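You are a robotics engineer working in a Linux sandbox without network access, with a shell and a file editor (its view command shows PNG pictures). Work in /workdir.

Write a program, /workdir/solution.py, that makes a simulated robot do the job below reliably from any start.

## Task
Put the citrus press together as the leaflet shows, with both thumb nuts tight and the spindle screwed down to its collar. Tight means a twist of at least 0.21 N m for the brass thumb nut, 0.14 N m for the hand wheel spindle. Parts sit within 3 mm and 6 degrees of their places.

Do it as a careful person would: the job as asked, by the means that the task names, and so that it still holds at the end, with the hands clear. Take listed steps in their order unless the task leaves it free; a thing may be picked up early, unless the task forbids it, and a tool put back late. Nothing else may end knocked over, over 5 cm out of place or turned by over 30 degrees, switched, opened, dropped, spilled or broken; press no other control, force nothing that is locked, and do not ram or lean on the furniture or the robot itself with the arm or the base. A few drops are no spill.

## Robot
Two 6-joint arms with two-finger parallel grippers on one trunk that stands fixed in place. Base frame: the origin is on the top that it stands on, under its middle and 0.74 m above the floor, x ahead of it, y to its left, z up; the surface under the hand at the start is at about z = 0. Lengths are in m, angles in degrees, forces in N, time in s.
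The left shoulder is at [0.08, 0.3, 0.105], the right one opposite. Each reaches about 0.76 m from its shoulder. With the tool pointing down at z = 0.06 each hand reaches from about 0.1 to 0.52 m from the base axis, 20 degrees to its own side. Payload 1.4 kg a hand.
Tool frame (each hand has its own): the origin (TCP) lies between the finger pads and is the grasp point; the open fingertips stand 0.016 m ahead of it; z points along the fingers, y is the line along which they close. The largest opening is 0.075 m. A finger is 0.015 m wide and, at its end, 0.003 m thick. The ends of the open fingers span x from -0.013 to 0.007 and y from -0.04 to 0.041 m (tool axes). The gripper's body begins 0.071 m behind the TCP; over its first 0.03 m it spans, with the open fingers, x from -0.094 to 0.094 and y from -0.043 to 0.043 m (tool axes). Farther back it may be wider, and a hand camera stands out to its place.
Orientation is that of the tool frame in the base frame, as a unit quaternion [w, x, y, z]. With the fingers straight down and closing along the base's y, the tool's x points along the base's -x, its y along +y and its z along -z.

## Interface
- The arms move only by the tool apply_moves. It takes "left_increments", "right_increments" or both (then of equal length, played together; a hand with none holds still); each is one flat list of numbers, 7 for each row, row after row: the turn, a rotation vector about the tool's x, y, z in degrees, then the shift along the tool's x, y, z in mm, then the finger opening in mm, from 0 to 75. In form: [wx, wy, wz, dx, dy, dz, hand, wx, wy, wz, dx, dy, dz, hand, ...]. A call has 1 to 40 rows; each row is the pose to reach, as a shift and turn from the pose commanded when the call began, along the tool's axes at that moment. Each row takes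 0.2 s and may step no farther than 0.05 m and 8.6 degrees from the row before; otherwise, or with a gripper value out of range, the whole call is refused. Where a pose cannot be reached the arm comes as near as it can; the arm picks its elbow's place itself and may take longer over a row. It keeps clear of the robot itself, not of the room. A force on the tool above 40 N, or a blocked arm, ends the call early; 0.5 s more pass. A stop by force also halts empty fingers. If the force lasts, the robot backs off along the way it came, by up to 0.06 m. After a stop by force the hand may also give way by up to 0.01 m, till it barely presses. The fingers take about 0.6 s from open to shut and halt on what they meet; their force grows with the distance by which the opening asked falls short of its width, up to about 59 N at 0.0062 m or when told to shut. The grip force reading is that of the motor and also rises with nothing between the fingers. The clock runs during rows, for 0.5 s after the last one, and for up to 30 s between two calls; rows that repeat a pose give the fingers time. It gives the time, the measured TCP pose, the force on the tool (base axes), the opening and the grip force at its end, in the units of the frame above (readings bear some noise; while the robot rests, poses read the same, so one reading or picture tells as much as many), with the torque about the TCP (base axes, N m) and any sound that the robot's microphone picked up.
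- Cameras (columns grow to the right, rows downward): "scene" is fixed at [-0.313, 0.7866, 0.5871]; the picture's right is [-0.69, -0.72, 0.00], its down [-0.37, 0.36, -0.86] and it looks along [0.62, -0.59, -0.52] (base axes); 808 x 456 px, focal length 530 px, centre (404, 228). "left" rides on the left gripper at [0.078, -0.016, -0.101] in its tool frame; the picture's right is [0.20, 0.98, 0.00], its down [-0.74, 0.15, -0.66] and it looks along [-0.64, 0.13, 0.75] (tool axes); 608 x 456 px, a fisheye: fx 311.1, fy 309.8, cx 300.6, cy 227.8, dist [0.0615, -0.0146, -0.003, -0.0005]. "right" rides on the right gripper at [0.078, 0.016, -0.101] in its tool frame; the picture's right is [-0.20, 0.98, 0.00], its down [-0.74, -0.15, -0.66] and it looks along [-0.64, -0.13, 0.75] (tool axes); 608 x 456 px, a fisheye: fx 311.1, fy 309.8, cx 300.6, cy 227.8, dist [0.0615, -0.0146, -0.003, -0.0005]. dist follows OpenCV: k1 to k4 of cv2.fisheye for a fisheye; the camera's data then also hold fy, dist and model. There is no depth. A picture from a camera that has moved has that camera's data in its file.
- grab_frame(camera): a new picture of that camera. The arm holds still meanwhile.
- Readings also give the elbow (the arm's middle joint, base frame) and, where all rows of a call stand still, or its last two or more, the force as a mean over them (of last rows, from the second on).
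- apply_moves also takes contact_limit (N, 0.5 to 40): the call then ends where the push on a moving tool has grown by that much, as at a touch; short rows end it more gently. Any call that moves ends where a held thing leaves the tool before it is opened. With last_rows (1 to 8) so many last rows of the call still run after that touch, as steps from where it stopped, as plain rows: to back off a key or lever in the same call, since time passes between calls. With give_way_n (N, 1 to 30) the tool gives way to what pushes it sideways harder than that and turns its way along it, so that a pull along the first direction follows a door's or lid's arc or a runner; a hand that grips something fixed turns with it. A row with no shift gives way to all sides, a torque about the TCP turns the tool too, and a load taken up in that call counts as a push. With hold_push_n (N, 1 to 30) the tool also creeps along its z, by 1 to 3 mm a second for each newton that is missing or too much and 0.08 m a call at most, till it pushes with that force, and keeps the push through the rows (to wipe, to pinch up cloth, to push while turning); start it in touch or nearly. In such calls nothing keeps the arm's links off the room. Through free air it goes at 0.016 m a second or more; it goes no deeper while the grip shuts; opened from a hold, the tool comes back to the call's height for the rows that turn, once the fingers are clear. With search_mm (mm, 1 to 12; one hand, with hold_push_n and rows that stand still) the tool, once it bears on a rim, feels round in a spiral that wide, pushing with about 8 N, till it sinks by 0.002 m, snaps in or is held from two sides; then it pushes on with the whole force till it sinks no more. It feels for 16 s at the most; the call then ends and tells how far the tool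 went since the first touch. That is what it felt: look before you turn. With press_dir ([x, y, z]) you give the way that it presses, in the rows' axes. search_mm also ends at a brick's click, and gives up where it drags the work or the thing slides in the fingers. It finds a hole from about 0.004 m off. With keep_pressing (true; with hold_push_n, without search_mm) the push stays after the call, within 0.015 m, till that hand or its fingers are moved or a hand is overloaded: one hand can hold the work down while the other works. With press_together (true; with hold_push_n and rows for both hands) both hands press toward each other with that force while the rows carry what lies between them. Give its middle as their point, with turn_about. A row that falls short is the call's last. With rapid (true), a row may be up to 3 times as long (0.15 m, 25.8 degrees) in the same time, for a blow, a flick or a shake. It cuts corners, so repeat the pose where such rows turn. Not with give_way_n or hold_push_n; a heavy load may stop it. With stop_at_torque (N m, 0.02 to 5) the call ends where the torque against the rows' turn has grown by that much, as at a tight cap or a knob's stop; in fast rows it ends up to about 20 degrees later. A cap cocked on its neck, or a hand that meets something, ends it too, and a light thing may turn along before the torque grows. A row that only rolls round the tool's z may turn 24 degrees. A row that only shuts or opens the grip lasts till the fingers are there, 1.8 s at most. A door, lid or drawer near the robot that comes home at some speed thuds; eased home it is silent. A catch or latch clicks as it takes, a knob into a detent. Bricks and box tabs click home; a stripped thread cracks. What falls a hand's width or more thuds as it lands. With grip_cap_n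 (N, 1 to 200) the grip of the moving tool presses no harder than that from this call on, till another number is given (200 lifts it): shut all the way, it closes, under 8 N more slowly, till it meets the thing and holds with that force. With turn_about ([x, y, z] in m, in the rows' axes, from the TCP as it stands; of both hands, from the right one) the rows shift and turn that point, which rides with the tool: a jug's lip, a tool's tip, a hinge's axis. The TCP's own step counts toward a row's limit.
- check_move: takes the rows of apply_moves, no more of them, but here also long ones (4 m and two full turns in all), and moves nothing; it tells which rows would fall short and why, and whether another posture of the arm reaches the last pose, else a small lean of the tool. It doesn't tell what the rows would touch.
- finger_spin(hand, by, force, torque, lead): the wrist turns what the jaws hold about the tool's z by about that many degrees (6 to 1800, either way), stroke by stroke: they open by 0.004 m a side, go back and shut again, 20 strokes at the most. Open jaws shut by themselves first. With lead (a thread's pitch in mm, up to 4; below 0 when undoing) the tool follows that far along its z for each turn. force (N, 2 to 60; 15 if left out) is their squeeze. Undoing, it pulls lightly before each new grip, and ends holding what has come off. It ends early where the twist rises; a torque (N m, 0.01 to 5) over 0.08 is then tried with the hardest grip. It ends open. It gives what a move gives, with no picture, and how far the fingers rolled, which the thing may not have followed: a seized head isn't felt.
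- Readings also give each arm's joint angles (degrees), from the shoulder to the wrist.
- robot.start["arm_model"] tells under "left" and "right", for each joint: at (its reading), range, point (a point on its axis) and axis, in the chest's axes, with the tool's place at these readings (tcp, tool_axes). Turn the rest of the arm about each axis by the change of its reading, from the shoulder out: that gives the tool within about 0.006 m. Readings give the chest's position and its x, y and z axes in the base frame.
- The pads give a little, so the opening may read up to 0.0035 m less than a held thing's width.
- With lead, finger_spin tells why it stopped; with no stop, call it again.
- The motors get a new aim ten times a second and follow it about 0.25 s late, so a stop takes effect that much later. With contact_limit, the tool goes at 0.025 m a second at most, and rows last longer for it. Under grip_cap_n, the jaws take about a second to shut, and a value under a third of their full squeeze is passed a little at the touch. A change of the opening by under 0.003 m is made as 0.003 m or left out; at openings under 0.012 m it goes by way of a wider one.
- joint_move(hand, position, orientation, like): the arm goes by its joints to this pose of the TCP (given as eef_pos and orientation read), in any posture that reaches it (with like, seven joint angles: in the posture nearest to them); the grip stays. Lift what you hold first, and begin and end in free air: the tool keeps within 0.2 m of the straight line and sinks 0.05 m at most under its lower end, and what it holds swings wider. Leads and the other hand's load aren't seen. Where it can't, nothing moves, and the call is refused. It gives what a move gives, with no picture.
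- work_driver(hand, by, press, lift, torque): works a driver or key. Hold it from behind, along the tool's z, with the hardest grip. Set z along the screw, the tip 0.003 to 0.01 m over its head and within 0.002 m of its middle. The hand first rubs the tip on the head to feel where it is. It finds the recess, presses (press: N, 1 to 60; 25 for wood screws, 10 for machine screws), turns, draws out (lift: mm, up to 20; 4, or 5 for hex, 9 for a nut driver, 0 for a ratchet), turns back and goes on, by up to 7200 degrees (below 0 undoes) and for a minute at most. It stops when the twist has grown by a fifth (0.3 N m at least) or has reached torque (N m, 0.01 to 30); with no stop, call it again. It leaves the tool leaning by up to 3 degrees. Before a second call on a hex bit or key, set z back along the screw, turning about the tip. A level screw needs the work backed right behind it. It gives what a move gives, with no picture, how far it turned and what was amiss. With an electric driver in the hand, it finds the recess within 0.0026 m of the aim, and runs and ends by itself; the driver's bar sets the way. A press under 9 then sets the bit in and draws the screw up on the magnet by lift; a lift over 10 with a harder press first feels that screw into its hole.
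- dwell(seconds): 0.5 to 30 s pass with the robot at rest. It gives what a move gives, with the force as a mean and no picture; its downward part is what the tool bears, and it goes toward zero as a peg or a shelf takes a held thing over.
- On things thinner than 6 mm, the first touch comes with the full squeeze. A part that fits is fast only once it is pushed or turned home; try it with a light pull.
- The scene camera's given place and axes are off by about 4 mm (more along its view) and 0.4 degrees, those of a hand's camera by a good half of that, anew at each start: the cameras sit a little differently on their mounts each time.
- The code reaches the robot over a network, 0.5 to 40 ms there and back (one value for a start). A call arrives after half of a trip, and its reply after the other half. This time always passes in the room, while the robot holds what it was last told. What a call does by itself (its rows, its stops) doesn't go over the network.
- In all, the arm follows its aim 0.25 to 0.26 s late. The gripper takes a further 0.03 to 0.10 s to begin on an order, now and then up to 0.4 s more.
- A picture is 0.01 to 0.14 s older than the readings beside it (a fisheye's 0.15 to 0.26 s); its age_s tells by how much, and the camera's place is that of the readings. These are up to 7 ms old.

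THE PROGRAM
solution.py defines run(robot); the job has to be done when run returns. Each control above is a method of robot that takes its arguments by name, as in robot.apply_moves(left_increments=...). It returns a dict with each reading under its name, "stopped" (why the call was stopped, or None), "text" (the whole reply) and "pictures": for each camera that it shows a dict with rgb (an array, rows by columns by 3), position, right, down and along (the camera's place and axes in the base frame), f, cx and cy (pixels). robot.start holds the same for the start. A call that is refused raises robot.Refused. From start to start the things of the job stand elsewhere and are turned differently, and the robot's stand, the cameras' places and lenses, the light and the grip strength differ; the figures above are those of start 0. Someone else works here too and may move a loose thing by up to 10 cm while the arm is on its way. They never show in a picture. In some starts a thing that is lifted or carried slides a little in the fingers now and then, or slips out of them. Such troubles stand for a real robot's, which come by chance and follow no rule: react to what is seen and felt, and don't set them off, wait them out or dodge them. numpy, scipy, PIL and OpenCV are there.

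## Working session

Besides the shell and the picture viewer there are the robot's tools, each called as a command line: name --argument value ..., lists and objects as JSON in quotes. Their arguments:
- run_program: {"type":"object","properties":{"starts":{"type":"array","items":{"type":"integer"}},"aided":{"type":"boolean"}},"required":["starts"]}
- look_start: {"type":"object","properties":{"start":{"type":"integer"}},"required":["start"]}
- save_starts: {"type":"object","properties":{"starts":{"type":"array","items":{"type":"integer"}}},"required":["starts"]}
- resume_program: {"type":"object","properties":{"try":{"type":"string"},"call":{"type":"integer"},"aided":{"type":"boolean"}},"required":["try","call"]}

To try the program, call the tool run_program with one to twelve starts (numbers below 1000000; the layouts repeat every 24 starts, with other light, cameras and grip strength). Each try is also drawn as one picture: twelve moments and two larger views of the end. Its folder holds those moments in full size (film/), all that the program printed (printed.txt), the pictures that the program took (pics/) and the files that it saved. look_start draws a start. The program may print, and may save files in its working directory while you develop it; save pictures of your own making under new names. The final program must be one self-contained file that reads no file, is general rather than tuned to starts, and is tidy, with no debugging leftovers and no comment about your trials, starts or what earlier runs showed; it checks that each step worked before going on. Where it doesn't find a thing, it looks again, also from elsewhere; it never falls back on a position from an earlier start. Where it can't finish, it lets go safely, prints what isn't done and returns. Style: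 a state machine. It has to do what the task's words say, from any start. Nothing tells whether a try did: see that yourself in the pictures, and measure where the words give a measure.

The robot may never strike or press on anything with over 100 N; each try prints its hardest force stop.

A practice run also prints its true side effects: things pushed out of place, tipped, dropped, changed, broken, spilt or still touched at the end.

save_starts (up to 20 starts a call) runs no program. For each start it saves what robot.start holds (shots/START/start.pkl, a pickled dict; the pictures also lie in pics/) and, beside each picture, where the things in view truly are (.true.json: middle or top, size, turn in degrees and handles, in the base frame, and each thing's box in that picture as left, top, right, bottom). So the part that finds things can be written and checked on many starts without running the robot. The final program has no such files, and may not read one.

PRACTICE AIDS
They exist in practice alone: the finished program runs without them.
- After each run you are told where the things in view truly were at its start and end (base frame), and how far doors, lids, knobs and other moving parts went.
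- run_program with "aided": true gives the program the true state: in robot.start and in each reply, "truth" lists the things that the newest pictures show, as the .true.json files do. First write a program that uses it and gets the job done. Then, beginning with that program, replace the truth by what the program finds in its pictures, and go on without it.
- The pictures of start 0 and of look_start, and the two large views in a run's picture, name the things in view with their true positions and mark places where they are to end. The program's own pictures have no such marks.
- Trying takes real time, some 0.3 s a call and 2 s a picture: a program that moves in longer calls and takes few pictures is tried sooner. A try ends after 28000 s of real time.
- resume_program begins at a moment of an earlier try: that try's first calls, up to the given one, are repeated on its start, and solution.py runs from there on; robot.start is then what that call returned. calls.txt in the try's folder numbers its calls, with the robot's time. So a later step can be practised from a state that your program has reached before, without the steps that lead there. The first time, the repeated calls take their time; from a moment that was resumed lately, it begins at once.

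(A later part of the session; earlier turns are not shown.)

```bash
cd /workdir && cat src/00_head.py src/10_geometry.py src/20_parts.py
```

```text
"""Put the citrus press together with two arms.

The program is a state machine (class Job, at the end). It rests on three layers:

* Scene: a Kalman filter over the arms' calibration and the pose of every part. It is fed by
  fitting the parts' outlines to the edges in the hand cameras' pictures.
* Planner: grasps, viewpoints and routes that keep clear of everything in the scene.
* Rig: motion with allowance for the joints' friction, and pictures.

Lengths are in mm and angles in degrees. Poses are 4 x 4 matrices. A twist is a rotation vector
followed by a shift.
"""
from dataclasses import dataclass, field
from functools import lru_cache

import cv2
import numpy as np
from scipy.ndimage import distance_transform_edt
from scipy.sparse.csgraph import dijkstra
from scipy.spatial import ConvexHull
from scipy.spatial.transform import Rotation

cv2.setNumThreads(1)
RANDOM = np.random.default_rng(0)


class Setback(Exception):
    """A step did not work; the state machine decides how to go on."""


# ---------------------------------------------------------------------------------------------
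# Poses and solids
# ---------------------------------------------------------------------------------------------
X, Y, Z = 0, 1, 2


def turn(axis, degrees):
    """Rotation about a coordinate axis; an array of angles gives an array of poses."""
    angle = np.radians(degrees)
    i, j = (axis + 1) % 3, (axis + 2) % 3
    pose = np.zeros(np.shape(angle) + (4, 4))
    pose[..., axis, axis] = pose[..., 3, 3] = 1
    pose[..., i, i] = pose[..., j, j] = np.cos(angle)
    pose[..., j, i] = np.sin(angle)
    pose[..., i, j] = -pose[..., j, i]
    return pose


def shift(x=0.0, y=0.0, z=0.0):
    """Translation; arrays of coordinates give an array of poses."""
    offset = np.stack(np.broadcast_arrays(x, y, z), -1)
    pose = turn(Z, np.zeros(offset.shape[:-1]))
    pose[..., :3, 3] = offset
    return pose


def pose_of(rotation, position):
    pose = shift(*np.moveaxis(np.asarray(position, float), -1, 0))
    pose[..., :3, :3] = rotation
    return pose


def inverse(pose):
    back = np.swapaxes(pose[..., :3, :3], -1, -2)
    return pose_of(back, -(back @ pose[..., :3, 3:])[..., 0])


def carry(pose, points):
    """The points (n x 3), moved by a pose or by each of an array of poses."""
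    return np.asarray(points, float) @ np.swapaxes(pose[..., :3, :3], -1, -2) + pose[..., None, :3, 3]


def twisted(twist):
    twist = np.asarray(twist, float)
    return pose_of(Rotation.from_rotvec(twist[..., :3], degrees=True).as_matrix(), twist[..., 3:])


def twist_of(pose):
    spin = Rotation.from_matrix(pose[..., :3, :3]).as_rotvec(degrees=True)
    return np.concatenate([spin, pose[..., :3, 3]], -1)


def adjoint(pose):
    """The matrix that takes a twist in the pose's own axes to the outer frame."""
    rotation = pose[:3, :3]
    lever = np.radians(np.cross(pose[:3, 3], rotation.T).T)
    return np.block([[rotation, np.zeros((3, 3))], [lever, rotation]])


def length(vectors):
    return np.sqrt(np.einsum('...i,...i', vectors, vectors))


def unit(vectors):
    return vectors / np.maximum(length(vectors), 1e-9)[..., None]


def heading(vector):
    return np.degrees(np.arctan2(vector[..., 1], vector[..., 0]))


def angle_between(a, b):
    return np.degrees(np.arccos(np.clip((unit(a) * unit(b)).sum(-1), -1, 1)))


def along(start, end, spacing):
    """Points spread over a straight edge, with its direction at each."""
    count = max(1, int(round(length(end - start) / spacing)))
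    points = start + ((np.arange(count) + 0.5) / count)[:, None] * (end - start)
    return points, np.tile(unit(end - start), (count, 1))


SKIN = 0.8  # a surface this near before a point does not hide it


class Lathe:
    """A solid of revolution, from its closed (radius, height) profile, running anticlockwise.

    The corners listed in `smooth` show an edge only where they are part of the silhouette.
    """

    def __init__(self, profile, x=0.0, smooth=()):
        self.profile = np.array(profile, float)
        self.at = np.array([x, 0.0, 0.0])
        self.smooth = smooth
        self.low = self.profile[:, 1].min()
        self.radius, self.high = self.profile.max(0)
        inside = np.zeros((int(2 * (self.high - self.low)) + 201, int(2 * self.radius) + 101), np.uint8)
        cv2.fillPoly(inside, [np.round(2 * (self.profile + [0, 50 - self.low])).astype(np.int32)], 1)
        self.gaps = (distance_transform_edt(1 - inside) - distance_transform_edt(inside)) / 2

    def corners(self):
        return self.at + [(x, y, z) for x in (-self.radius, self.radius)
                          for y in (-self.radius, self.radius) for z in (self.low, self.high)]

    def gap(self, points):
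        """Distance of the points from the solid (true up to 50 mm, below zero inside)."""
        row = np.clip(2 * (points[:, 2] - self.low) + 100.5, 0, self.gaps.shape[0] - 1)
        column = np.minimum(2 * np.hypot(points[:, 0] - self.at[0], points[:, 1]) + 0.5, self.gaps.shape[1] - 1)
        return self.gaps[row.astype(int), column.astype(int)]

    def outline(self, eye, spacing):
        """Points and directions along the rims, and along the flanks as seen from the eye."""
        pieces, eye = [], eye - self.at
        for index, (radius, height) in enumerate(self.profile):
            if radius > 0:
                count = 4 * max(2, int(round(np.pi * radius / spacing / 2)))
                angle = (np.arange(count) + 0.5) * 2 * np.pi / count
                if index in self.smooth:
                    dr, dz = np.diff(self.profile[index - 1:index + 2], axis=0).T
                    facing = np.outer(eye[0] * np.cos(angle) + eye[1] * np.sin(angle) - radius, dz) - (eye[2] - height) * dr
                    angle = angle[facing.prod(1) < 0]
                cos, sin = np.cos(angle), np.sin(angle)
                pieces.append((np.c_[radius * cos, radius * sin, 0 * sin + height], np.c_[-sin, cos, 0 * sin]))
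        for (r0, z0), (r1, z1) in zip(self.profile, self.profile[1:]):
            if z1 - z0 < 1.5 or r0 + r1 == 0:
                continue
            grazing = (r0 + (r1 - r0) * (eye[2] - z0) / (z1 - z0)) / max(np.hypot(eye[0], eye[1]), 1e-6)
            if abs(grazing) < 1:
                for angle in np.arctan2(eye[1], eye[0]) + np.arccos(grazing) * np.array([1, -1]):
                    cos, sin = np.cos(angle), np.sin(angle)
                    pieces.append(along(np.array([r0 * cos, r0 * sin, z0]), np.array([r1 * cos, r1 * sin, z1]), spacing))
        points, directions = map(np.vstack, zip(*pieces))
        return points + self.at, directions

    def hides(self, eye, points):
        """Whether the solid lies between the eye and each point."""
        ray, eye = points - eye, eye - self.at
        reach = length(ray)[:, None]
        dx, dy, dz = (ray / reach).T[:, :, None]
        (r0, z0), (r1, z1) = self.profile.T, np.roll(self.profile, -1, 0).T
        flat = z0 == z1
        slope = (r1 - r0) / np.where(flat, 1, z1 - z0)
        radius = r0 + slope * (eye[2] - z0)
        a = dx * dx + dy * dy - (slope * dz) ** 2
        b = eye[0] * dx + eye[1] * dy - radius * slope * dz
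        root = b * b - a * (eye[0] ** 2 + eye[1] ** 2 - radius ** 2)
        with np.errstate(divide='ignore', invalid='ignore'):
            run = (z0 - eye[2]) / dz
            hit = flat & (run > 0) & (run < reach - SKIN)
            across = np.hypot(eye[0] + run * dx, eye[1] + run * dy)
            hit &= (across - r0) * (across - r1) < 0
            for sign in (1, -1):
                run = (sign * np.sqrt(root) - b) / a
                height = eye[2] + run * dz
                hit |= ~flat & (run > 0) & (run < reach - SKIN) & ((height - z0) * (height - z1) < 0)
        return hit.any(1)


class Block:
    """A convex solid with flat faces, from its corners."""

    def __init__(self, corners):
        self.points = np.array(corners, float)
        self.faces = np.unique(ConvexHull(self.points).equations.round(6), axis=0)
        touching = np.abs(self.points @ self.faces[:, :3].T + self.faces[:, 3]) < 1e-2
        self.edges = np.argwhere(np.triu(touching.astype(int) @ touching.T >= 2, 1))

    def corners(self):
        return self.points

    def gap(self, points):
        return (points @ self.faces[:, :3].T + self.faces[:, 3]).max(1)

    def outline(self, eye, spacing):
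        return tuple(map(np.vstack, zip(*[along(*self.points[edge], spacing) for edge in self.edges])))

    def hides(self, eye, points):
        ray = points - eye
        reach = length(ray)
        closing = (ray / reach[:, None]) @ self.faces[:, :3].T
        run = -(self.faces[:, :3] @ eye + self.faces[:, 3]) / np.where(closing == 0, 1e-12, closing)
        enter = np.where(closing < 0, run, 0).max(1)
        return enter < np.minimum(np.where(closing < 0, np.inf, run).min(1), reach) - SKIN


def box(x, y, z):
    return Block([(i, j, k) for i in x for j in y for k in z])


def tube(outer, inner, low, high, x=0.0):
    return Lathe([(inner, low), (outer, low), (outer, high), (inner, high)], x)


def eye_ring(outer, inner, high, x=0.0):
    """A tube whose hole is chamfered at both ends."""
    return Lathe([(inner + 1.2, 0), (outer, 0), (outer, high), (inner + 1.2, high), (inner, high - 1.2), (inner, 1.2)], x)


class Shape:
    """A rigid thing made of solids."""

    def __init__(self, *solids):
        self.solids = solids
        corners = np.vstack([solid.corners() for solid in solids])
        self.low, self.high = corners.min(0), corners.max(0)
        self.middle = (self.low + self.high) / 2
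        self.size = length(self.high - self.low) / 2

    def gap(self, points):
        return np.min([solid.gap(points) for solid in self.solids], 0)

    def hides(self, eye, points):
        ray = unit(points - eye)
        passing = np.flatnonzero(length(np.cross(ray, self.middle - eye)) < self.size)
        hidden = np.zeros(len(points), bool)
        if len(passing):
            hidden[passing] = np.any([solid.hides(eye, points[passing]) for solid in self.solids], 0)
        return hidden

    def edges(self, eye, spacing):
        return tuple(map(np.vstack, zip(*[solid.outline(eye, spacing) for solid in self.solids])))

    def outline(self, eye, spacing):
        """The edge points that the thing itself does not hide, with their directions."""
        points, directions = self.edges(eye, spacing)
        shown = ~self.hides(eye, points)
        return points[shown], directions[shown]


# ---------------------------------------------------------------------------------------------
# The parts. Each has its origin in the middle of its underside, with z up as it is fitted.
# ---------------------------------------------------------------------------------------------
POST = 72.0  # the posts stand this far to either side of the base's middle
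POST_THREAD, POST_TOP = 226.0, 241.0


def pointing(azimuth, tilt):
    """Tool orientation with the fingers tilted from straight down toward an azimuth."""
    return turn(Z, azimuth) @ turn(Y, 180 - np.asarray(tilt, float))


@dataclass(eq=False)
class Hold:
    """A way to hold a part: the tool's pose in the part's axes, and the width between the fingers."""
    tool: np.ndarray
    width: float
    drawback: float


def pinches(width, floors, tilts, places=(shift(),), drawback=0.0):
    """Holds that lean toward the x axis of each place, with the fingertips down to each floor."""
    sines, cosines = np.sin(np.radians(tilts)), np.cos(np.radians(tilts))
    return [Hold(place @ shift(4.5 * sin, 0, floor + 7 * cos + 8 * abs(sin)) @ pointing(0, tilt) @ shift(1, 0, -9),
                 width, drawback + abs(tilt) / 30)
            for place in places for floor in floors for tilt, sin, cos in zip(tilts, sines, cosines)]


def girths(width, height, short=0.0):
    """Holds from all sides for a round part that has fallen over, with the fingertips so far short of the usual."""
    return [Hold(shift(z=height) @ pointing(0, tilt) @ shift(1, 0, -9 - short), width, 2)
            for tilt in (*range(-138, -60, 12), *range(32, 120, 12))]


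def lying(low, high):
    """The pose in which a round part lies on two of its rims, each given by its radius and height."""
    return turn(Y, heading(np.subtract(high, low))) @ shift(-low[0], 0, -low[1])


@dataclass(eq=False)
class Kind:
    name: str
    shape: Shape
    period: float = 0  # it looks the same after this turn about z; 0 if it is round
    colour: str = 'steel'
    patch: tuple = (0, 0, 0)  # a point of the part near which that colour shows from above
    holds: list = ()
    rests: list = field(default_factory=lambda: [shift()])  # how it may lie on the table
    tumbles: list = ()  # how else it may lie after a fall
    rescues: list = ()  # the further holds that are needed then
    agreement: float = 0.3  # at least this share of its outline meets edges in a picture that shows it

    def turns(self):
        """The turns about z that make no difference."""
        return turn(Z, np.arange(0, 360, self.period or 7.5))


def post(x):
    return Lathe([(0, 16), (8.9, 16), (8.9, 112), (4.95, 112), (4.95, POST_THREAD), (3.5, POST_THREAD),
                  (3.5, POST_TOP), (0, POST_TOP)], x)


STEEP, LEANING = range(-20, 41, 10), (0, 10, 20, 26, 32, 38, 44, 48, 52, 60, 68)
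BASE = Kind('base', Shape(box((-95, 95), (-60, 60), (0, 16)), tube(32.4, 28.9, 16, 20.4), post(POST), post(-POST)),
            180, 'green', (0, 0, 16))
CUP = Kind('cup', Shape(Lathe([(0, 0), (25.6, 0), (29, 50), (26.8, 50), (23.6, 2), (0, 2)])),
           holds=pinches(56, [30], STEEP),
           tumbles=[lying((25.6, 0), (29, 50)), lying((29, 50), (0, 50))], rescues=girths(55, 27))
SIEVE = Kind('sieve', Shape(Lathe([(0, 0), (18.8, 0), (26.5, 14), (29.5, 14), (29.5, 26), (26.3, 26), (16.4, 2.6),
                                   (0, 2.6)])), 0, 'yellow', (0, 0, 20), pinches(59, [16], STEEP))
CRADLE = Kind('cradle', Shape(tube(39.8, 32, 0, 12), eye_ring(12.7, 5.4, 12, POST), eye_ring(12.7, 5.4, 12, -POST),
                              box((38, 61), (-7.9, 7.9), (1, 11.4)), box((-61, -38), (-7.9, 7.9), (1, 11.4))), 180,
              holds=pinches(8, [2.5], LEANING, [turn(Z, around) @ shift(35.6) @ turn(Z, side)
                                                for around in range(45, 136, 15) for side in (90, -90)]),
              agreement=0.28)
FUNNEL = Kind('funnel', Shape(Lathe([(9.8, 0), (13.8, 0), (13.8, 6), (30.5, 22), (30.5, 28), (36, 28), (36, 44),
                                     (33, 44), (33, 31), (27.2, 31), (27.2, 24), (9.8, 7)])),
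              holds=pinches(3.5, [33.5], STEEP, shift(y=[34.1, -34.1])), tumbles=[lying((13.8, 0), (36, 28))],
              rescues=pinches(3.5, [33], (-50, -40, -30, 50), shift(y=[34.1, -34.1])))
CONE = Kind('cone', Shape(Lathe([(0, 0), (31.5, 0), (31.5, 2.5), (22.8, 2.5), (22.7, 23.5), (17.4, 33.2), (7.8, 39),
                                 (0, 41)], smooth=(4, 5, 6))), 0, 'orange', (0, 0, 20), pinches(45, [13.5], STEEP),
            tumbles=[lying((31.5, 2.5), (17.4, 33.2))], rescues=girths(45, 18))
DOME = Kind('dome', Shape(Lathe([(0, 0), (30.7, 0), (30.7, 25.3), (27.1, 32.9), (22.4, 39.6), (9.8, 45.5), (9.7, 58),
                                 (0, 58)], smooth=(2, 3, 4))), holds=pinches(19.6, [46], STEEP),
            tumbles=[lying((30.7, 0), (30.7, 25)), lying((22.4, 39.6), (9.7, 58))], rescues=girths(61, 17))
SLEEVE = Kind('sleeve', Shape(tube(9.1, 5.2, 0, 90)), 0, 'black', (0, 0, 50), pinches(18.2, [36, 58], range(30, 66, 5)),
              tumbles=[lying((9.1, 0), (9.1, 90))], rescues=girths(18.2, 52, 4))
YOKE = Kind('yoke', Shape(tube(17, 5.9, 0, 14), tube(12.6, 5.3, 0, 14, POST), tube(12.6, 5.3, 0, 14, -POST),
                          box((14, 62), (-8, 8), (1, 13.5)), box((-62, -14), (-8, 8), (1, 13.5))),
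            180, 'green', (0, 0, 12),
            pinches(34, [2.5], LEANING, turn(Z, [-29, -15, 0, 15, 29]), 1)
            + pinches(34, [5], LEANING, turn(Z, [-37, 37]), 3) + pinches(16, [2.5], LEANING, shift([-36, 36]), 1.5))
NUT = Kind('nut', Shape(Lathe([(3.9, 0), (8.5, 0), (8.5, 5.2), (13.9, 5.2), (13.9, 15.6), (3.9, 15.6)])),
           0, 'brass', (0, 0, 12), pinches(28, [3.5], LEANING),
           tumbles=[lying((13.9, 5), (13.9, 15)), lying((13.9, 15.6), (0, 15.6))], rescues=girths(28, 7, 4))
SPINDLE = Kind('spindle', Shape(Lathe([(0, 0), (4.1, 0), (5.3, 6), (5.3, 38), (11, 38), (11, 43), (5.9, 43), (5.9, 62.8),
                                       (22.2, 62.8), (23.7, 64.2), (23.7, 76), (22.2, 77.4), (0, 77.4)],
                                      smooth=(2, 8, 9, 10, 11))),
               0, 'black', (0, 0, 69),
               pinches(48, [58], range(28, 101, 8))
               + [Hold(shift(23, 0, 70) @ turn(Y, -90) @ turn(Z, roll), 15.5, 0) for roll in (90, -90)],
               [shift(z=3.9) @ turn(Y, 72), shift(z=13.5) @ turn(Y, 81)], agreement=0.26)
BOARD = Kind('peg board', Shape(box((-85, 85), (-28, 28), (0, 9.6)), box((35, 75), (-20, 20), (9.6, 50))),
             360, 'beech', (55, 0, 48))
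PEGS = shift([-62, -10], 0, 9.6)  # where the sleeves stand on the board
PERCHES = {YOKE: shift(55, 0, 50), NUT: shift(64, 9, 50)}  # where these can rest on the board's block
LEAFLET = Kind('leaflet', Shape(  # a wedge, with the green plan that is printed on its front
    Block([(x, y, z) for x in (-210, 210) for y, z in ((-96, 0), (40, 265), (96, 0))]),
    Block([(x, y + depth, z) for x in (66, 176) for y, z in ((-91.4, 9), (-60.1, 70)) for depth in (-0.5, 4)])),
    360, 'green', (84, -85, 22))


@dataclass
class Thread:
    pitch: float
    twist: float  # N m that make it tight
    grip: float  # N with which the pads slip at about twice that twist


@dataclass(eq=False)
class Step:
    """A step of the leaflet: a part and its seat, in the base's axes."""
    kind: Kind
    seat: np.ndarray
    narrows: tuple  # the heights at which it has to find its way in, from the top down
    play: float  # how far to the side it may be there
    thread: Thread = None

    @property
    def loose(self):
        """Whether it has room to sit off its place, as neither a post nor a thread guides it."""
        return self.narrows[0] < POST_THREAD


STEPS = [Step(CUP, shift(z=18), (20.4,), 3),
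         Step(SIEVE, shift(z=54), (68,), 4),
         Step(CRADLE, shift(z=112), (POST_TOP, POST_THREAD), 1.8),
         Step(FUNNEL, shift(z=96), (124,), 4),
         Step(CONE, shift(z=127), (140,), 1.5),
         Step(DOME, shift(z=130), (168,), 4),
         *(Step(SLEEVE, shift(x, 0, 124), (POST_TOP, POST_THREAD), 1.6) for x in (POST, -POST)),
         Step(YOKE, shift(z=214), (POST_TOP, POST_THREAD), 1.7),
         *(Step(NUT, shift(x, 0, 228), (POST_TOP,), 1, Thread(1.25, 0.21, 200)) for x in (POST, -POST)),
         Step(SPINDLE, shift(z=190), (228,), 2, Thread(1.75, 0.14, 22))]
```

```bash
cd /workdir && cat src/30_arm.py src/40_vision.py
```

```text
# ---------------------------------------------------------------------------------------------
# The arms: kinematics, calibration and bulk
# ---------------------------------------------------------------------------------------------
UPPER_ARM, FOREARM, FOREARM_RISE, WRIST_LINK = 264.0, 245.0, 60.0, 74.0
WRIST_TO_TOOL = turn(Y, 90) @ shift(44, 0, 166.3)
JOINT_AXES = (Z, Y, Y, Y, Z, X)
STIFFNESS = np.radians([80, 80, 80, 10, 10, 10])  # N m per degree
FRICTION = np.array([0.3, 0.6, 0.45, 0.65, 0.45, 0.35])  # degrees by which a moving joint trails
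LINK_MASSES = ((1, 1.4, (0, 0, 132)), (2, 0.9, (147, 0, 91)), (3, 0.45, (74, 0, 50)), (4, 0.4, (0, 0, 0)),
               (5, 0.55, (70, 0, -8)))  # link, kg, centre

# What is calibrated for each arm, with its expected value and spread: each joint's zero, its sag
# per N m, its backlash, its passing error, and the twists of the arm's foot and of the camera.
ZERO, SAG, BACKLASH, PASSING, FOOT, MOUNT = (slice(i, i + 6) for i in range(0, 36, 6))
CALIBRATION, CALIBRATION_SPREAD = np.array([
    [(0, 0, 0, 0, 0, 0), (0.6, 0.7, 0.7, 2.8, 2.3, 2.8)],
    [(0.08, 0.05, 0.03, 0.24, 0.10, 0.03), (0.04, 0.02, 0.02, 0.08, 0.05, 0.03)],
    [(0.09, 0.06, 0, 0.05, 0.17, 0.07), (0.04, 0.04, 0.01, 0.08, 0.04, 0.04)],
    [(0, 0, 0, 0, 0, 0), (0.08, 0.06, 0.06, 0.12, 0.12, 0.12)],
    [(0, -1, 0, 0, 0, -1.5), (0.3, 0.45, 0.2, 10, 5, 2.5)],
    [(0, 0, 0, 0, 0, 0), (0.25, 0.25, 0.25, 2, 2, 2)]]).transpose(1, 0, 2).reshape(2, -1)

OPEN = 75.0
FINGER_BALLS = np.array([(4.5, 1, 13.5, 2.5), (-5.5, 1, 13.5, 2.5), (1, 1, 4, 5), (-8, 1, 4, 5), (0, 4, -10, 7),
                         (-12, 4, -10, 7), (-23, 4, -12, 6), (-2, 9, -28, 10), (-20, 9, -28, 10), (-37, 8, -30, 9),
                         (-5, 12, -48, 13), (-28, 12, -48, 13), (-52, 12, -50, 13), (-76, 12, -58, 13),
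                         (-5, 12, -66, 13)], float)
FINGER_SHAPE = Shape(
    Block([(x, y, 17) for x in (8.5, -9) for y in (-1, 4.5)] + [(x, y, -15) for x in (8.5, -40) for y in (-1, 8.5)]),
    Block([(x, y, -15) for x in (8.5, -40) for y in (-1, 8.5)]
          + [(x, y, z) for x in (8.5, -80) for y in (-1, 25.5) for z in (-55, -74)]))
PALM_SHAPE = Shape(box((-94, 9), (-48, 48), (-100, -63)))
LINK_BALLS = {3: [(74, 0, 65, 37), (39, 0, 45, 30), (0, 0, 0, 40)],
              2: [(x, 0, 60, 38) for x in (200, 160, 120, 80)] + [(30, 0, 40, 55), (0, 0, 0, 55)],
              1: [(0, 0, z, 42) for z in (200, 150, 100, 50)]}


def link_poses(root, q):
    """Poses of the six links and of the tool, for joint angles q (... x 6)."""
    offsets = (shift(), shift(20), shift(z=UPPER_ARM) @ turn(Y, -90), shift(FOREARM, 0, FOREARM_RISE),
               shift(WRIST_LINK), shift())
    poses = [root]
    for joint, (offset, axis) in enumerate(zip(offsets, JOINT_AXES)):
        poses.append(poses[-1] @ offset @ turn(axis, q[..., joint]))
    return poses[1:] + [poses[-1] @ WRIST_TO_TOOL]


def joint_angles(root, tool):
    """The joint angles that give a tool pose (or each of an array); NaN where out of reach."""
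    wrist = inverse(root) @ tool @ inverse(WRIST_TO_TOOL)
    swing = heading(wrist[..., :3, 3])
    wrist = turn(Z, -swing) @ wrist
    pitch = np.arctan2(-wrist[..., 2, 0], wrist[..., 0, 0])
    out = wrist[..., 0, 3] - 20 - WRIST_LINK * np.cos(pitch)
    up = wrist[..., 2, 3] + WRIST_LINK * np.sin(pitch)
    forearm = np.hypot(FOREARM, FOREARM_RISE)
    bend = (out ** 2 + up ** 2 - UPPER_ARM ** 2 - forearm ** 2) / (2 * UPPER_ARM * forearm)
    bend = np.arccos(np.where(np.abs(bend) <= 1, bend, np.nan))
    shoulder = np.arctan2(out, up) - np.arctan2(forearm * np.sin(bend), UPPER_ARM + forearm * np.cos(bend))
    elbow = bend + np.arctan2(FOREARM_RISE, FOREARM)
    return np.degrees(np.stack([np.radians(swing), shoulder, elbow, pitch - shoulder - elbow + np.pi / 2,
                                np.arcsin(np.clip(wrist[..., 1, 0], -1, 1)),
                                np.arctan2(-wrist[..., 1, 2], wrist[..., 1, 1])], -1))


def joint_twists(links):
    """The twist in the base frame (6 x 6) that one degree of each joint gives."""
    return np.array([adjoint(link)[:, axis] for link, axis in zip(links, JOINT_AXES)]).T


def weight_torques(links):
    """The torque (N m) with which the arm's own weight loads each joint."""
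    torques = np.zeros(links[0].shape[:-2] + (6,))
    for link, mass, centre in LINK_MASSES:
        centre = carry(links[link], [centre])[..., 0, :]
        for joint in range(1, link + 1):
            moment = np.cross(centre - links[joint][..., :3, 3], [0, 0, -0.00981 * mass])
            torques[..., joint] += (moment * links[joint][..., :3, JOINT_AXES[joint]]).sum(-1)
    return torques


def camera_pose(picture):
    axes = np.array([picture['right'], picture['down'], picture['along']]).T
    return pose_of(Rotation.from_matrix(axes).as_matrix(), 1000 * np.asarray(picture['position']))


class Lens:
    """A hand camera's fisheye."""

    def __init__(self, picture):
        self.focal = np.array([picture['f'], picture['fy']])
        self.centre = np.array([picture['cx'], picture['cy']])
        self.distortion = np.r_[picture['dist'][::-1], 1]
        self.size = np.array(picture['rgb'].shape[1::-1])

    def pixels(self, points):
        """Where points, given in the camera's axes, show in the picture."""
        across = np.hypot(points[..., 0], points[..., 1]) + 1e-9
        angle = np.arctan2(across, points[..., 2])
        radius = angle * np.polyval(self.distortion, np.minimum(angle ** 2, 1.8))
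        return points[..., :2] * (radius / across)[..., None] * self.focal + self.centre

    def covers(self, pixels):
        return ((pixels > 4) & (pixels < self.size - 5)).all(-1) & (length(pixels - self.centre) < 0.57 * self.size[0])


class Arm:
    """One arm: its readings, what it was told, and its true pose by the calibration so far.

    Joint angles named q are true ones; `read` and `aim` are as the robot reckons them.
    """

    def __init__(self, name, start, slot):
        self.name, self.side = name, 1 if name == 'left' else -1
        self.slot = slice(slot, slot + len(CALIBRATION))
        self.calibration = CALIBRATION.copy()
        chest = pose_of(np.array(start['chest axes']).T, 1000 * np.array(start['chest position']))
        self.foot = chest @ shift(60, 300 * self.side, -105)
        self.drawn_root = self.foot @ shift(z=105)
        self.limits = np.array([(-135, 135), (-80, 110), (20, 172), (-88, 88), (-84, 84), (-118, 118)], float)
        self.take(start)
        self.aim, self.grip, self.load = self.read.copy(), OPEN, None
        self.ahead = []  # postures that it is about to take
        self.aside = np.array([110 * self.side, 0, 55, 80, 0, 0], float)  # upright and turned outward
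        self.leads = np.array([-FRICTION, FRICTION])  # how far ahead to aim a joint that goes down, or up
        self.lens = Lens(start['pictures'][name])
        self.drawn_mount = inverse(self.drawn_tool(self.read)) @ camera_pose(start['pictures'][name])
        camera = self.drawn_mount[:3, 3]
        self.hand_balls = np.array([(x, y, -82, 23) for x in (-14, -44, -74) for y in (-24, 24)]
                                   + [(-44, 0, z, 33) for z in (-115, -145, -175)]
                                   + [(x, camera[1] * x / 78, -120 + x / 7, 13) for x in (0, 25, 50)]
                                   + [(*(camera + [6, 0, -7]), 21)])

    def take(self, reply):
        """Take over the readings; the joint angles are refined by the finer reading of the TCP."""
        angles = reply[self.name + '_joint angles']
        read = np.array([-self.side * angles[0], angles[1], angles[3], angles[4], self.side * (angles[5] - 90),
                         -self.side * angles[6]])
        links = link_poses(self.drawn_root, read)
        slopes = (adjoint(shift(*-links[-1][:3, 3])) @ joint_twists(links))[3:]
        missing = 1000 * np.array(reply[self.name + '_eef_pos']) - links[-1][:3, 3]
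        self.read = read + slopes.T @ np.linalg.solve(slopes @ slopes.T + np.eye(3), missing)
        self.opening = 1000 * reply[self.name + '_opening']
        self.force, self.torque = np.array(reply[self.name + '_force']), np.array(reply[self.name + '_ft_torque'])

    def drawn_tool(self, read):
        return link_poses(self.drawn_root, read)[-1]

    def error_terms(self, read, lag):
        """What each joint's zero, sag, backlash and passing error add to its reading."""
        torque = weight_torques(link_poses(self.drawn_root, read)) - STIFFNESS * lag
        return np.stack([np.ones_like(torque), torque, np.tanh(torque / 0.1), np.ones_like(torque)], -2)

    def joint_error(self, read, lag=0.0):
        return (self.error_terms(read, lag) * self.calibration[:FOOT.start].reshape(4, 6)).sum(-2)

    def reading_for(self, q):
        return q - self.joint_error(q - self.calibration[ZERO])

    @property
    def q(self):
        return self.read + self.joint_error(self.read, self.aim - self.read)

    @property
    def root(self):
        return self.foot @ twisted(self.calibration[FOOT]) @ shift(z=105)

    @property
    def mount(self):
        return self.drawn_mount @ twisted(self.calibration[MOUNT])

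    def tool(self, q=None):
        return link_poses(self.root, self.q if q is None else q)[-1]

    def solve(self, tool):
        return joint_angles(self.root, tool)

    def yielding(self, q):
        """By how many degrees the joints must be aimed ahead for the tool to push down with 1 N."""
        links = link_poses(self.root, q)
        return -np.degrees((adjoint(shift(*-links[-1][:3, 3])) @ joint_twists(links))[3 + Z]) / 1000 / STIFFNESS

    def leeway(self, q):
        """How many degrees the nearest joint is from its limit."""
        read = q - self.calibration[ZERO]
        room = np.minimum(np.minimum(read, q + 2) - self.limits[:, 0], self.limits[:, 1] - np.maximum(read, q - 2))
        out = 20 + UPPER_ARM * np.sin(np.radians(q[..., 1])) + FOREARM * np.sin(np.radians(q[..., 1] + q[..., 2]))
        out += WRIST_LINK * np.sin(np.radians(q[..., 1:4].sum(-1))) - FOREARM_RISE * np.cos(np.radians(q[..., 1] + q[..., 2]))
        return np.nan_to_num(np.minimum(room.min(-1), (out - 50) / 4), nan=-90)

    def hand(self, opening):
        """Balls (centre in the tool's axes, and radius) that fill the fingers and the rest of the hand."""
        finger = FINGER_BALLS + [0, opening / 2, 0, 0]
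        return np.vstack([finger, finger * [1, -1, 1, 1], self.hand_balls])

    def balls(self, q, opening, load=()):
        """Centres (n x k x 3) and radii of balls that fill a load, the hand and the arm, in this order."""
        links = link_poses(self.root, np.atleast_2d(q))
        sets = [(links[-1], np.vstack([np.reshape(load, (-1, 4)), self.hand(opening)]))]
        sets += [(links[link], np.array(balls, float)) for link, balls in LINK_BALLS.items()]
        return (np.concatenate([carry(pose, balls[:, :3]) for pose, balls in sets], 1),
                np.concatenate([balls[:, 3] for _, balls in sets]))

    def body_gap(self, q):
        """The gap between the hand and the robot's body as the robot guards it: by its readings, with open fingers."""
        links, hand = link_poses(shift(z=105), np.atleast_2d(q) - self.calibration[ZERO]), self.hand(OPEN)
        x, y, z = np.moveaxis(carry(links[-1], hand[:, :3]), -1, 0)
        across, sideways, up = np.moveaxis(carry(inverse(links[1]) @ links[-1], hand[:, :3]), -1, 0)
        from_middle = np.abs(y + 300 * self.side)
        capsules = ((across, sideways, up, 43), (across, sideways, up - np.clip(up, 0, UPPER_ARM), 35),
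                    (x + 60, from_middle, np.maximum(z - 200, 0), 34),
                    (*np.maximum([np.abs(x) - 19, np.abs(from_middle - 300) - 96, z - 51], 0), 12))
        return (np.min([np.sqrt(a * a + b * b + c * c) - radius for a, b, c, radius in capsules], 0) - hand[:, 3]).min(1)


def hand_shapes(tool, opening):
    """The palm and the fingers as (shape, pose) pairs."""
    return [(PALM_SHAPE, tool), (FINGER_SHAPE, tool @ shift(y=opening / 2)),
            (FINGER_SHAPE, tool @ shift(y=-opening / 2) @ np.diag([1.0, -1, 1, 1]))]


# ---------------------------------------------------------------------------------------------
# Pictures
# ---------------------------------------------------------------------------------------------
# Each colour as a range of brightness, redness and blueness (logarithms, against the table's).
COLOURS = {
    'green': ((-1.4, 0.3), (-1.2, -0.13), (-0.32, 0.08)),
    'yellow': ((-0.5, 0.9), (0.06, 0.32), (-4, -0.55)),
    'brass': ((-1.0, 0.9), (0.1, 0.38), (-4, -0.4)),
    'orange': ((-1.0, 0.9), (0.36, 1.5), (-4, -0.18)),
    'beech': ((-0.6, 1.0), (0.1, 0.34), (-0.45, -0.09)),
    'black': ((-4, -0.33), (-0.1, 0.22), (-0.22, 0.15)),
    'steel': ((-1.2, 1.5), (-0.1, 0.14), (-0.14, 0.2)),
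}


def sample(image, pixels):
    pixels = pixels.astype(np.float32)
    return cv2.remap(image, pixels[..., 0], pixels[..., 1], cv2.INTER_LINEAR)


class View:
    """A hand camera's picture, with the state of both arms; or, without one, a view that is being planned."""

    def __init__(self, arm, other, rgb=None, q=None):
        self.arm, self.lens, self.opening, self.rgb = arm, arm.lens, arm.opening, rgb
        self.read, self.lag = (arm.read, arm.aim - arm.read) if q is None else (arm.reading_for(q), 0.0)
        self.other_hand = hand_shapes(other.tool(), other.opening)
        centres, radii = other.balls(other.q, other.opening)
        own_centres, _ = arm.balls(arm.q if q is None else q, arm.opening)
        bulk, links = slice(2 * len(FINGER_BALLS), None), slice(-sum(map(len, LINK_BALLS.values())), None)
        self.arm_balls = np.vstack([centres[0, bulk], own_centres[0, links]]), np.r_[radii[bulk], radii[links]]

    def camera(self):
        return self.arm.tool(self.read + self.arm.joint_error(self.read, self.lag)) @ self.arm.mount

    def screened(self, points):
        """Whether the robot itself is in the way of points given in the base frame."""
        camera = self.camera()
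        eye, hidden = camera[:3, 3], behind_balls(camera[:3, 3], points, *self.arm_balls)
        for shape, pose in hand_shapes(camera @ inverse(self.arm.mount), self.opening) + self.other_hand:
            hidden |= shape.hides(carry(inverse(pose), [eye])[0], carry(inverse(pose), points))
        return hidden

    @lru_cache(5)
    def slopes(self):
        """The colour gradients along the columns and the rows, and the square of their noise."""
        image = cv2.GaussianBlur(np.sqrt(self.rgb.astype(np.float32) * 255), (0, 0), 0.8)
        across, down = cv2.Sobel(image, -1, 1, 0) / 8, cv2.Sobel(image, -1, 0, 1) / 8
        return across, down, 3 * np.median((across[::4, ::4] ** 2 + down[::4, ::4] ** 2).sum(-1)) + 2

    @lru_cache(12)
    def grain(self, blur):
        """For each pixel the cosine and sine of twice the edge normal's angle, scaled by its clarity."""
        if blur:
            return cv2.GaussianBlur(self.grain(0), (0, 0), blur)
        across, down, noise = self.slopes()
        uu, vv, uv = (np.einsum('ijk,ijk->ij', a, b) for a, b in ((across, across), (down, down), (across, down)))
        return np.dstack([uu - vv, 2 * uv]) / (uu + vv + 3 * np.float32(noise))[..., None]

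    def colours(self, table):
        """For each pixel a bit for each of the COLOURS that it has, given some pixels of the table."""
        red, green, blue = cv2.split(np.log(cv2.GaussianBlur(self.rgb.astype(np.float32), (0, 0), 1) + 4))
        tones = np.dstack([green, red - green, blue - green])
        tones -= np.median(tones[table[:, 1].astype(int), table[:, 0].astype(int)], 0)
        return sum(cv2.inRange(tones, *np.array(ranges).T) & 1 << bit for bit, ranges in enumerate(COLOURS.values()))


def behind_balls(eye, points, centres, radii):
    ray, centres = points - eye, centres - eye
    nearest = np.clip(unit(ray) @ centres.T, 0, length(ray)[:, None])
    return (length(centres) ** 2 - 2 * nearest * (unit(ray) @ centres.T) + nearest ** 2 < radii ** 2).any(1)


def sight_worth(lens, camera, points):
    """How much a camera, or each of an array, can tell of points on the table: the nearer and steeper the more."""
    ray = camera[..., None, :3, 3] - points
    steepness = unit(ray)[..., Z]
    shown = lens.covers(lens.pixels(carry(inverse(camera), points))) & (steepness > 0.55)
    return shown * (steepness * 300 / np.maximum(length(ray), 300)) ** 2


class Outline:
    """Edge points of a thing in a picture, and how they move with a twist of the thing."""

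    def __init__(self, view, relative, points, directions):
        self.view = view
        self.pixels = view.lens.pixels(carry(relative, points))
        moves = np.stack([view.lens.pixels(carry(relative, points + 0.01 * axis)) - self.pixels for axis in np.eye(3)], -1) * 100
        self.slopes = np.concatenate([np.radians(np.cross(points[:, None], moves)), moves], -1)
        tangents = unit(np.einsum('nij,nj->ni', moves, directions))
        self.normals = np.c_[-tangents[:, 1], tangents[:, 0]]
        self.normal_slopes = np.einsum('ni,nij->nj', self.normals, self.slopes)

    def doubt(self, covariance):
        """By how many pixels the points may be off, given the covariance of the twist."""
        return np.sqrt(np.einsum('nij,jk,nik->n', self.slopes, covariance, self.slopes).mean())

    def search(self, covariance):
        """The likely twist that best lays the outline on the picture's edges, by an annealed random search."""
        some = RANDOM.permutation(len(self.pixels))[:150]
        root = np.linalg.cholesky(covariance + 1e-9 * np.eye(6))
        _, sizes, axes = np.linalg.svd(self.normal_slopes[some] @ root / np.sqrt(len(some)), full_matrices=False)
        root = root @ axes.T  # its columns move the outline by `sizes` pixels
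        moves, (nx, ny) = self.slopes[some] @ root, self.normals[some].T
        doubled = np.c_[nx * nx - ny * ny, 2 * nx * ny]
        reach, scale, best = 1.3 * sizes[0], 1.3, np.zeros((1, 6))
        count = int(np.clip(150 * sizes[0], 300, 2000))
        while reach > 0.4:
            trials = np.vstack([best, best[RANDOM.integers(len(best), size=count)] + scale * RANDOM.normal(size=(count, 6))])
            blur = 3 if reach > 5 else 1.5 if reach > 2 else 0.5
            grain = sample(self.view.grain(blur), self.pixels[some] + np.moveaxis(moves @ trials.T, 2, 0))
            score = (grain * doubled).sum(2).mean(1) - 0.002 * (trials ** 2).sum(1)
            best = trials[np.argsort(-score)[:count // 40]]
            reach *= 0.65
            scale = np.minimum(reach / (sizes + 1e-9), 0.9)
        return root @ best[0]

    def find_edges(self, reach):
        """Look along each normal for edges that run the right way: their offsets and their clarity."""
        across, down, noise = self.view.slopes()
        offsets = np.arange(-reach, reach + 0.1, 0.5)
        pixels = self.pixels[:, None] + offsets[:, None] * self.normals[:, None]
        across, down = sample(across, pixels), sample(down, pixels)
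        nx, ny = self.normals.T[:, :, None, None]
        normal, askew = length(across * nx + down * ny), length(down * nx - across * ny)[:, 1:-1]
        before, here, after = normal[:, :-2], normal[:, 1:-1], normal[:, 2:]
        peak = (here > before) & (here >= after)
        self.offsets = offsets[1:-1] + peak * 0.25 * (before - after) / np.minimum(before - 2 * here + after, -1e-6)
        self.clarity = peak * here ** 2 / (here ** 2 + 3 * askew ** 2 + 2 * noise)

    def match(self, twist, spread):
        """Match the points softly to the edges near them: the information on the twist and its pull."""
        likelihood = self.clarity * np.exp(-0.5 * ((self.offsets - (self.normal_slopes @ twist)[:, None]) / spread) ** 2)
        total = likelihood.sum(1)
        weight = total / (total + 0.15) * np.minimum(self.clarity.max(1) + 0.1, 1) / max(spread, 0.7) ** 2
        offset = (likelihood * self.offsets).sum(1) / (total + 1e-12)
        self.agreement = likelihood.max(1)
        return self.normal_slopes.T * weight @ self.normal_slopes, self.normal_slopes.T @ (weight * offset)


class Overhead:
    """The evidence of several views, laid on a grid over the table at a number of heights."""

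    CELL, COARSE, LEVEL, LEVELS = 3.0, 4, 6.0, 11

    def __init__(self, scene, views, low=(-220, -760), high=(900, 780)):
        self.low = np.array(low, float)
        columns, rows = np.ceil((np.array(high) - low) / self.CELL / self.COARSE).astype(int)
        self.size = (columns * self.COARSE, rows * self.COARSE)
        xy = np.stack(np.meshgrid(np.arange(columns), np.arange(rows)), -1)
        xy = self.low + self.CELL * (xy * self.COARSE + (self.COARSE - 1) / 2)
        self.views, self.layers = [], []
        self.grain = np.zeros((self.LEVELS, *self.size[::-1]), np.complex64)
        self.weight = np.full(self.size[::-1], 1e-3, np.float32)
        for view in views:
            camera = view.camera()
            points = np.stack([np.dstack([xy, np.full((rows, columns), z * self.LEVEL)]) for z in range(self.LEVELS)])
            pixels = view.lens.pixels(carry(inverse(camera), points)).astype(np.float32)
            worth = sight_worth(view.lens, camera, points[2])
            shown = view.lens.covers(pixels[0]) & view.lens.covers(pixels[-1]) & (worth > 0)
            shown[shown] = ~scene.hidden(view, points[2][shown], scene.tall_things()) & ~view.screened(points[-2][shown])
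            if not shown.any():
                continue
            weight = self.fine(shown * worth)
            place = pixels[2, ..., 0] + 1j * pixels[2, ..., 1]
            spin = np.exp(2j * np.angle(np.gradient(place, axis=1) + 1j * np.gradient(place, axis=0)))
            spin = weight * (self.fine(spin.real) + 1j * self.fine(spin.imag))
            for level in range(self.LEVELS):
                self.grain[level] += spin * sample(view.grain(1.5), self.fine(pixels[level])).view(np.complex64)[..., 0].conj()
            self.weight += weight
            self.views.append(view)
            self.layers.append((view.colours(pixels[0][shown]), pixels, weight.astype(np.float16)))
        self.grain /= self.weight + 0.05

    def fine(self, coarse):
        return cv2.resize(coarse.astype(np.float32), self.size)

    def colour(self, name, height):
        level = int(np.clip(round(height / self.LEVEL), 0, self.LEVELS - 1))
        bit = list(COLOURS).index(name)
        share = sum(weight * sample(np.float32(colours >> bit & 1), self.fine(pixels[level]))
                    for colours, pixels, weight in self.layers)
        return share / (self.weight + 0.05)

    def straightest(self, frame):
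        """Turn a frame by up to 16 degrees, so that its x axis runs along the long edges before and behind it."""
        rows, columns = np.nonzero(np.abs(self.grain[0]) > 0.05)
        xy, grain = self.low + self.CELL * np.c_[columns, rows] - frame[:2, 3], self.grain[0, rows, columns]
        frames, scores = frame @ turn(Z, np.arange(-16, 16.1, 0.5)), []
        for trial in frames:
            along_it = -(grain * np.exp(-2j * np.radians(heading(trial[:3, X])))).real
            lines, edges = np.histogram(xy @ trial[:2, Y], np.arange(-900, 300, 4), weights=along_it)
            lines = np.convolve(lines, [1, 2, 1], 'same')
            scores.append(lines[edges[1:] < -300].max() + lines[edges[1:] > 100].max())
        return frames[np.argmax(scores)]

    def candidates(self, kind, rest, free, count=4):
        """Poses at which the kind may lie in that way, with their scores, the best first."""
        patch = carry(rest, [kind.patch])[0]
        rest = shift(-patch[0], -patch[1]) @ rest
        points, directions = kind.shape.outline(carry(inverse(rest), [(0, 0, 1000)])[0], max(3, kind.shape.size / 12))
        points, directions = carry(rest, points), directions @ rest[:3, :3].T
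        keep = np.flatnonzero((points[:, 2] < self.LEVELS * self.LEVEL - 3) & (np.abs(directions[:, 2]) < 0.9))
        keep = RANDOM.permutation(keep)[:140]
        levels = np.round(points[keep, 2] / self.LEVEL).astype(int).clip(0)
        places, normals = points[keep, :2] @ [1, 1j], -np.exp(-2j * np.radians(heading(directions[keep])))
        share = cv2.blur(self.colour(kind.colour, patch[2]), (7, 7))
        if kind.colour == 'steel':  # the table is as grey as steel, but has no edges
            share = (cv2.blur(share, (13, 13)) - 0.35) * (cv2.blur(np.abs(self.grain[3]), (25, 25)) > 0.025)
        rows, columns = np.nonzero(share > 0.2)
        xy = self.low + self.CELL * np.c_[columns, rows]
        keep = free(xy)
        rows, columns, xy = rows[keep], columns[keep], xy[keep]
        period = kind.period if rest[2, 2] ** 2 > 0.99 else 360
        yaws = np.arange(0, max(period, 1), np.clip(350 / kind.shape.size, 2, 8))
        scores = np.zeros((len(yaws), len(xy)), np.float32)
        margin = int(np.abs(places).max() / self.CELL) + 2
        grain = np.pad(self.grain, ((0, 0), (margin, margin), (margin, margin)))
        cells = (rows + margin) * grain.shape[2] + columns + margin
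        for score, spin in zip(scores, np.exp(1j * np.radians(yaws))):
            moved = np.round(places * spin / self.CELL)
            for offset, normal in zip((levels * grain.shape[1] + moved.imag) * grain.shape[2] + moved.real, normals / spin ** 2):
                score += (grain.take(cells + int(offset)) * np.complex64(normal)).real
        best = scores.max(0) / len(places) * np.minimum(share[rows, columns] / 0.5, 1)
        found = []
        while len(found) < count and len(xy) and best.max() > 0.05:
            cell = best.argmax()
            found.append((best[cell], shift(*xy[cell]) @ turn(Z, yaws[scores[:, cell].argmax()]) @ rest))
            best[length(xy - xy[cell]) < max(15, kind.shape.size / 4)] = 0
        return found
```

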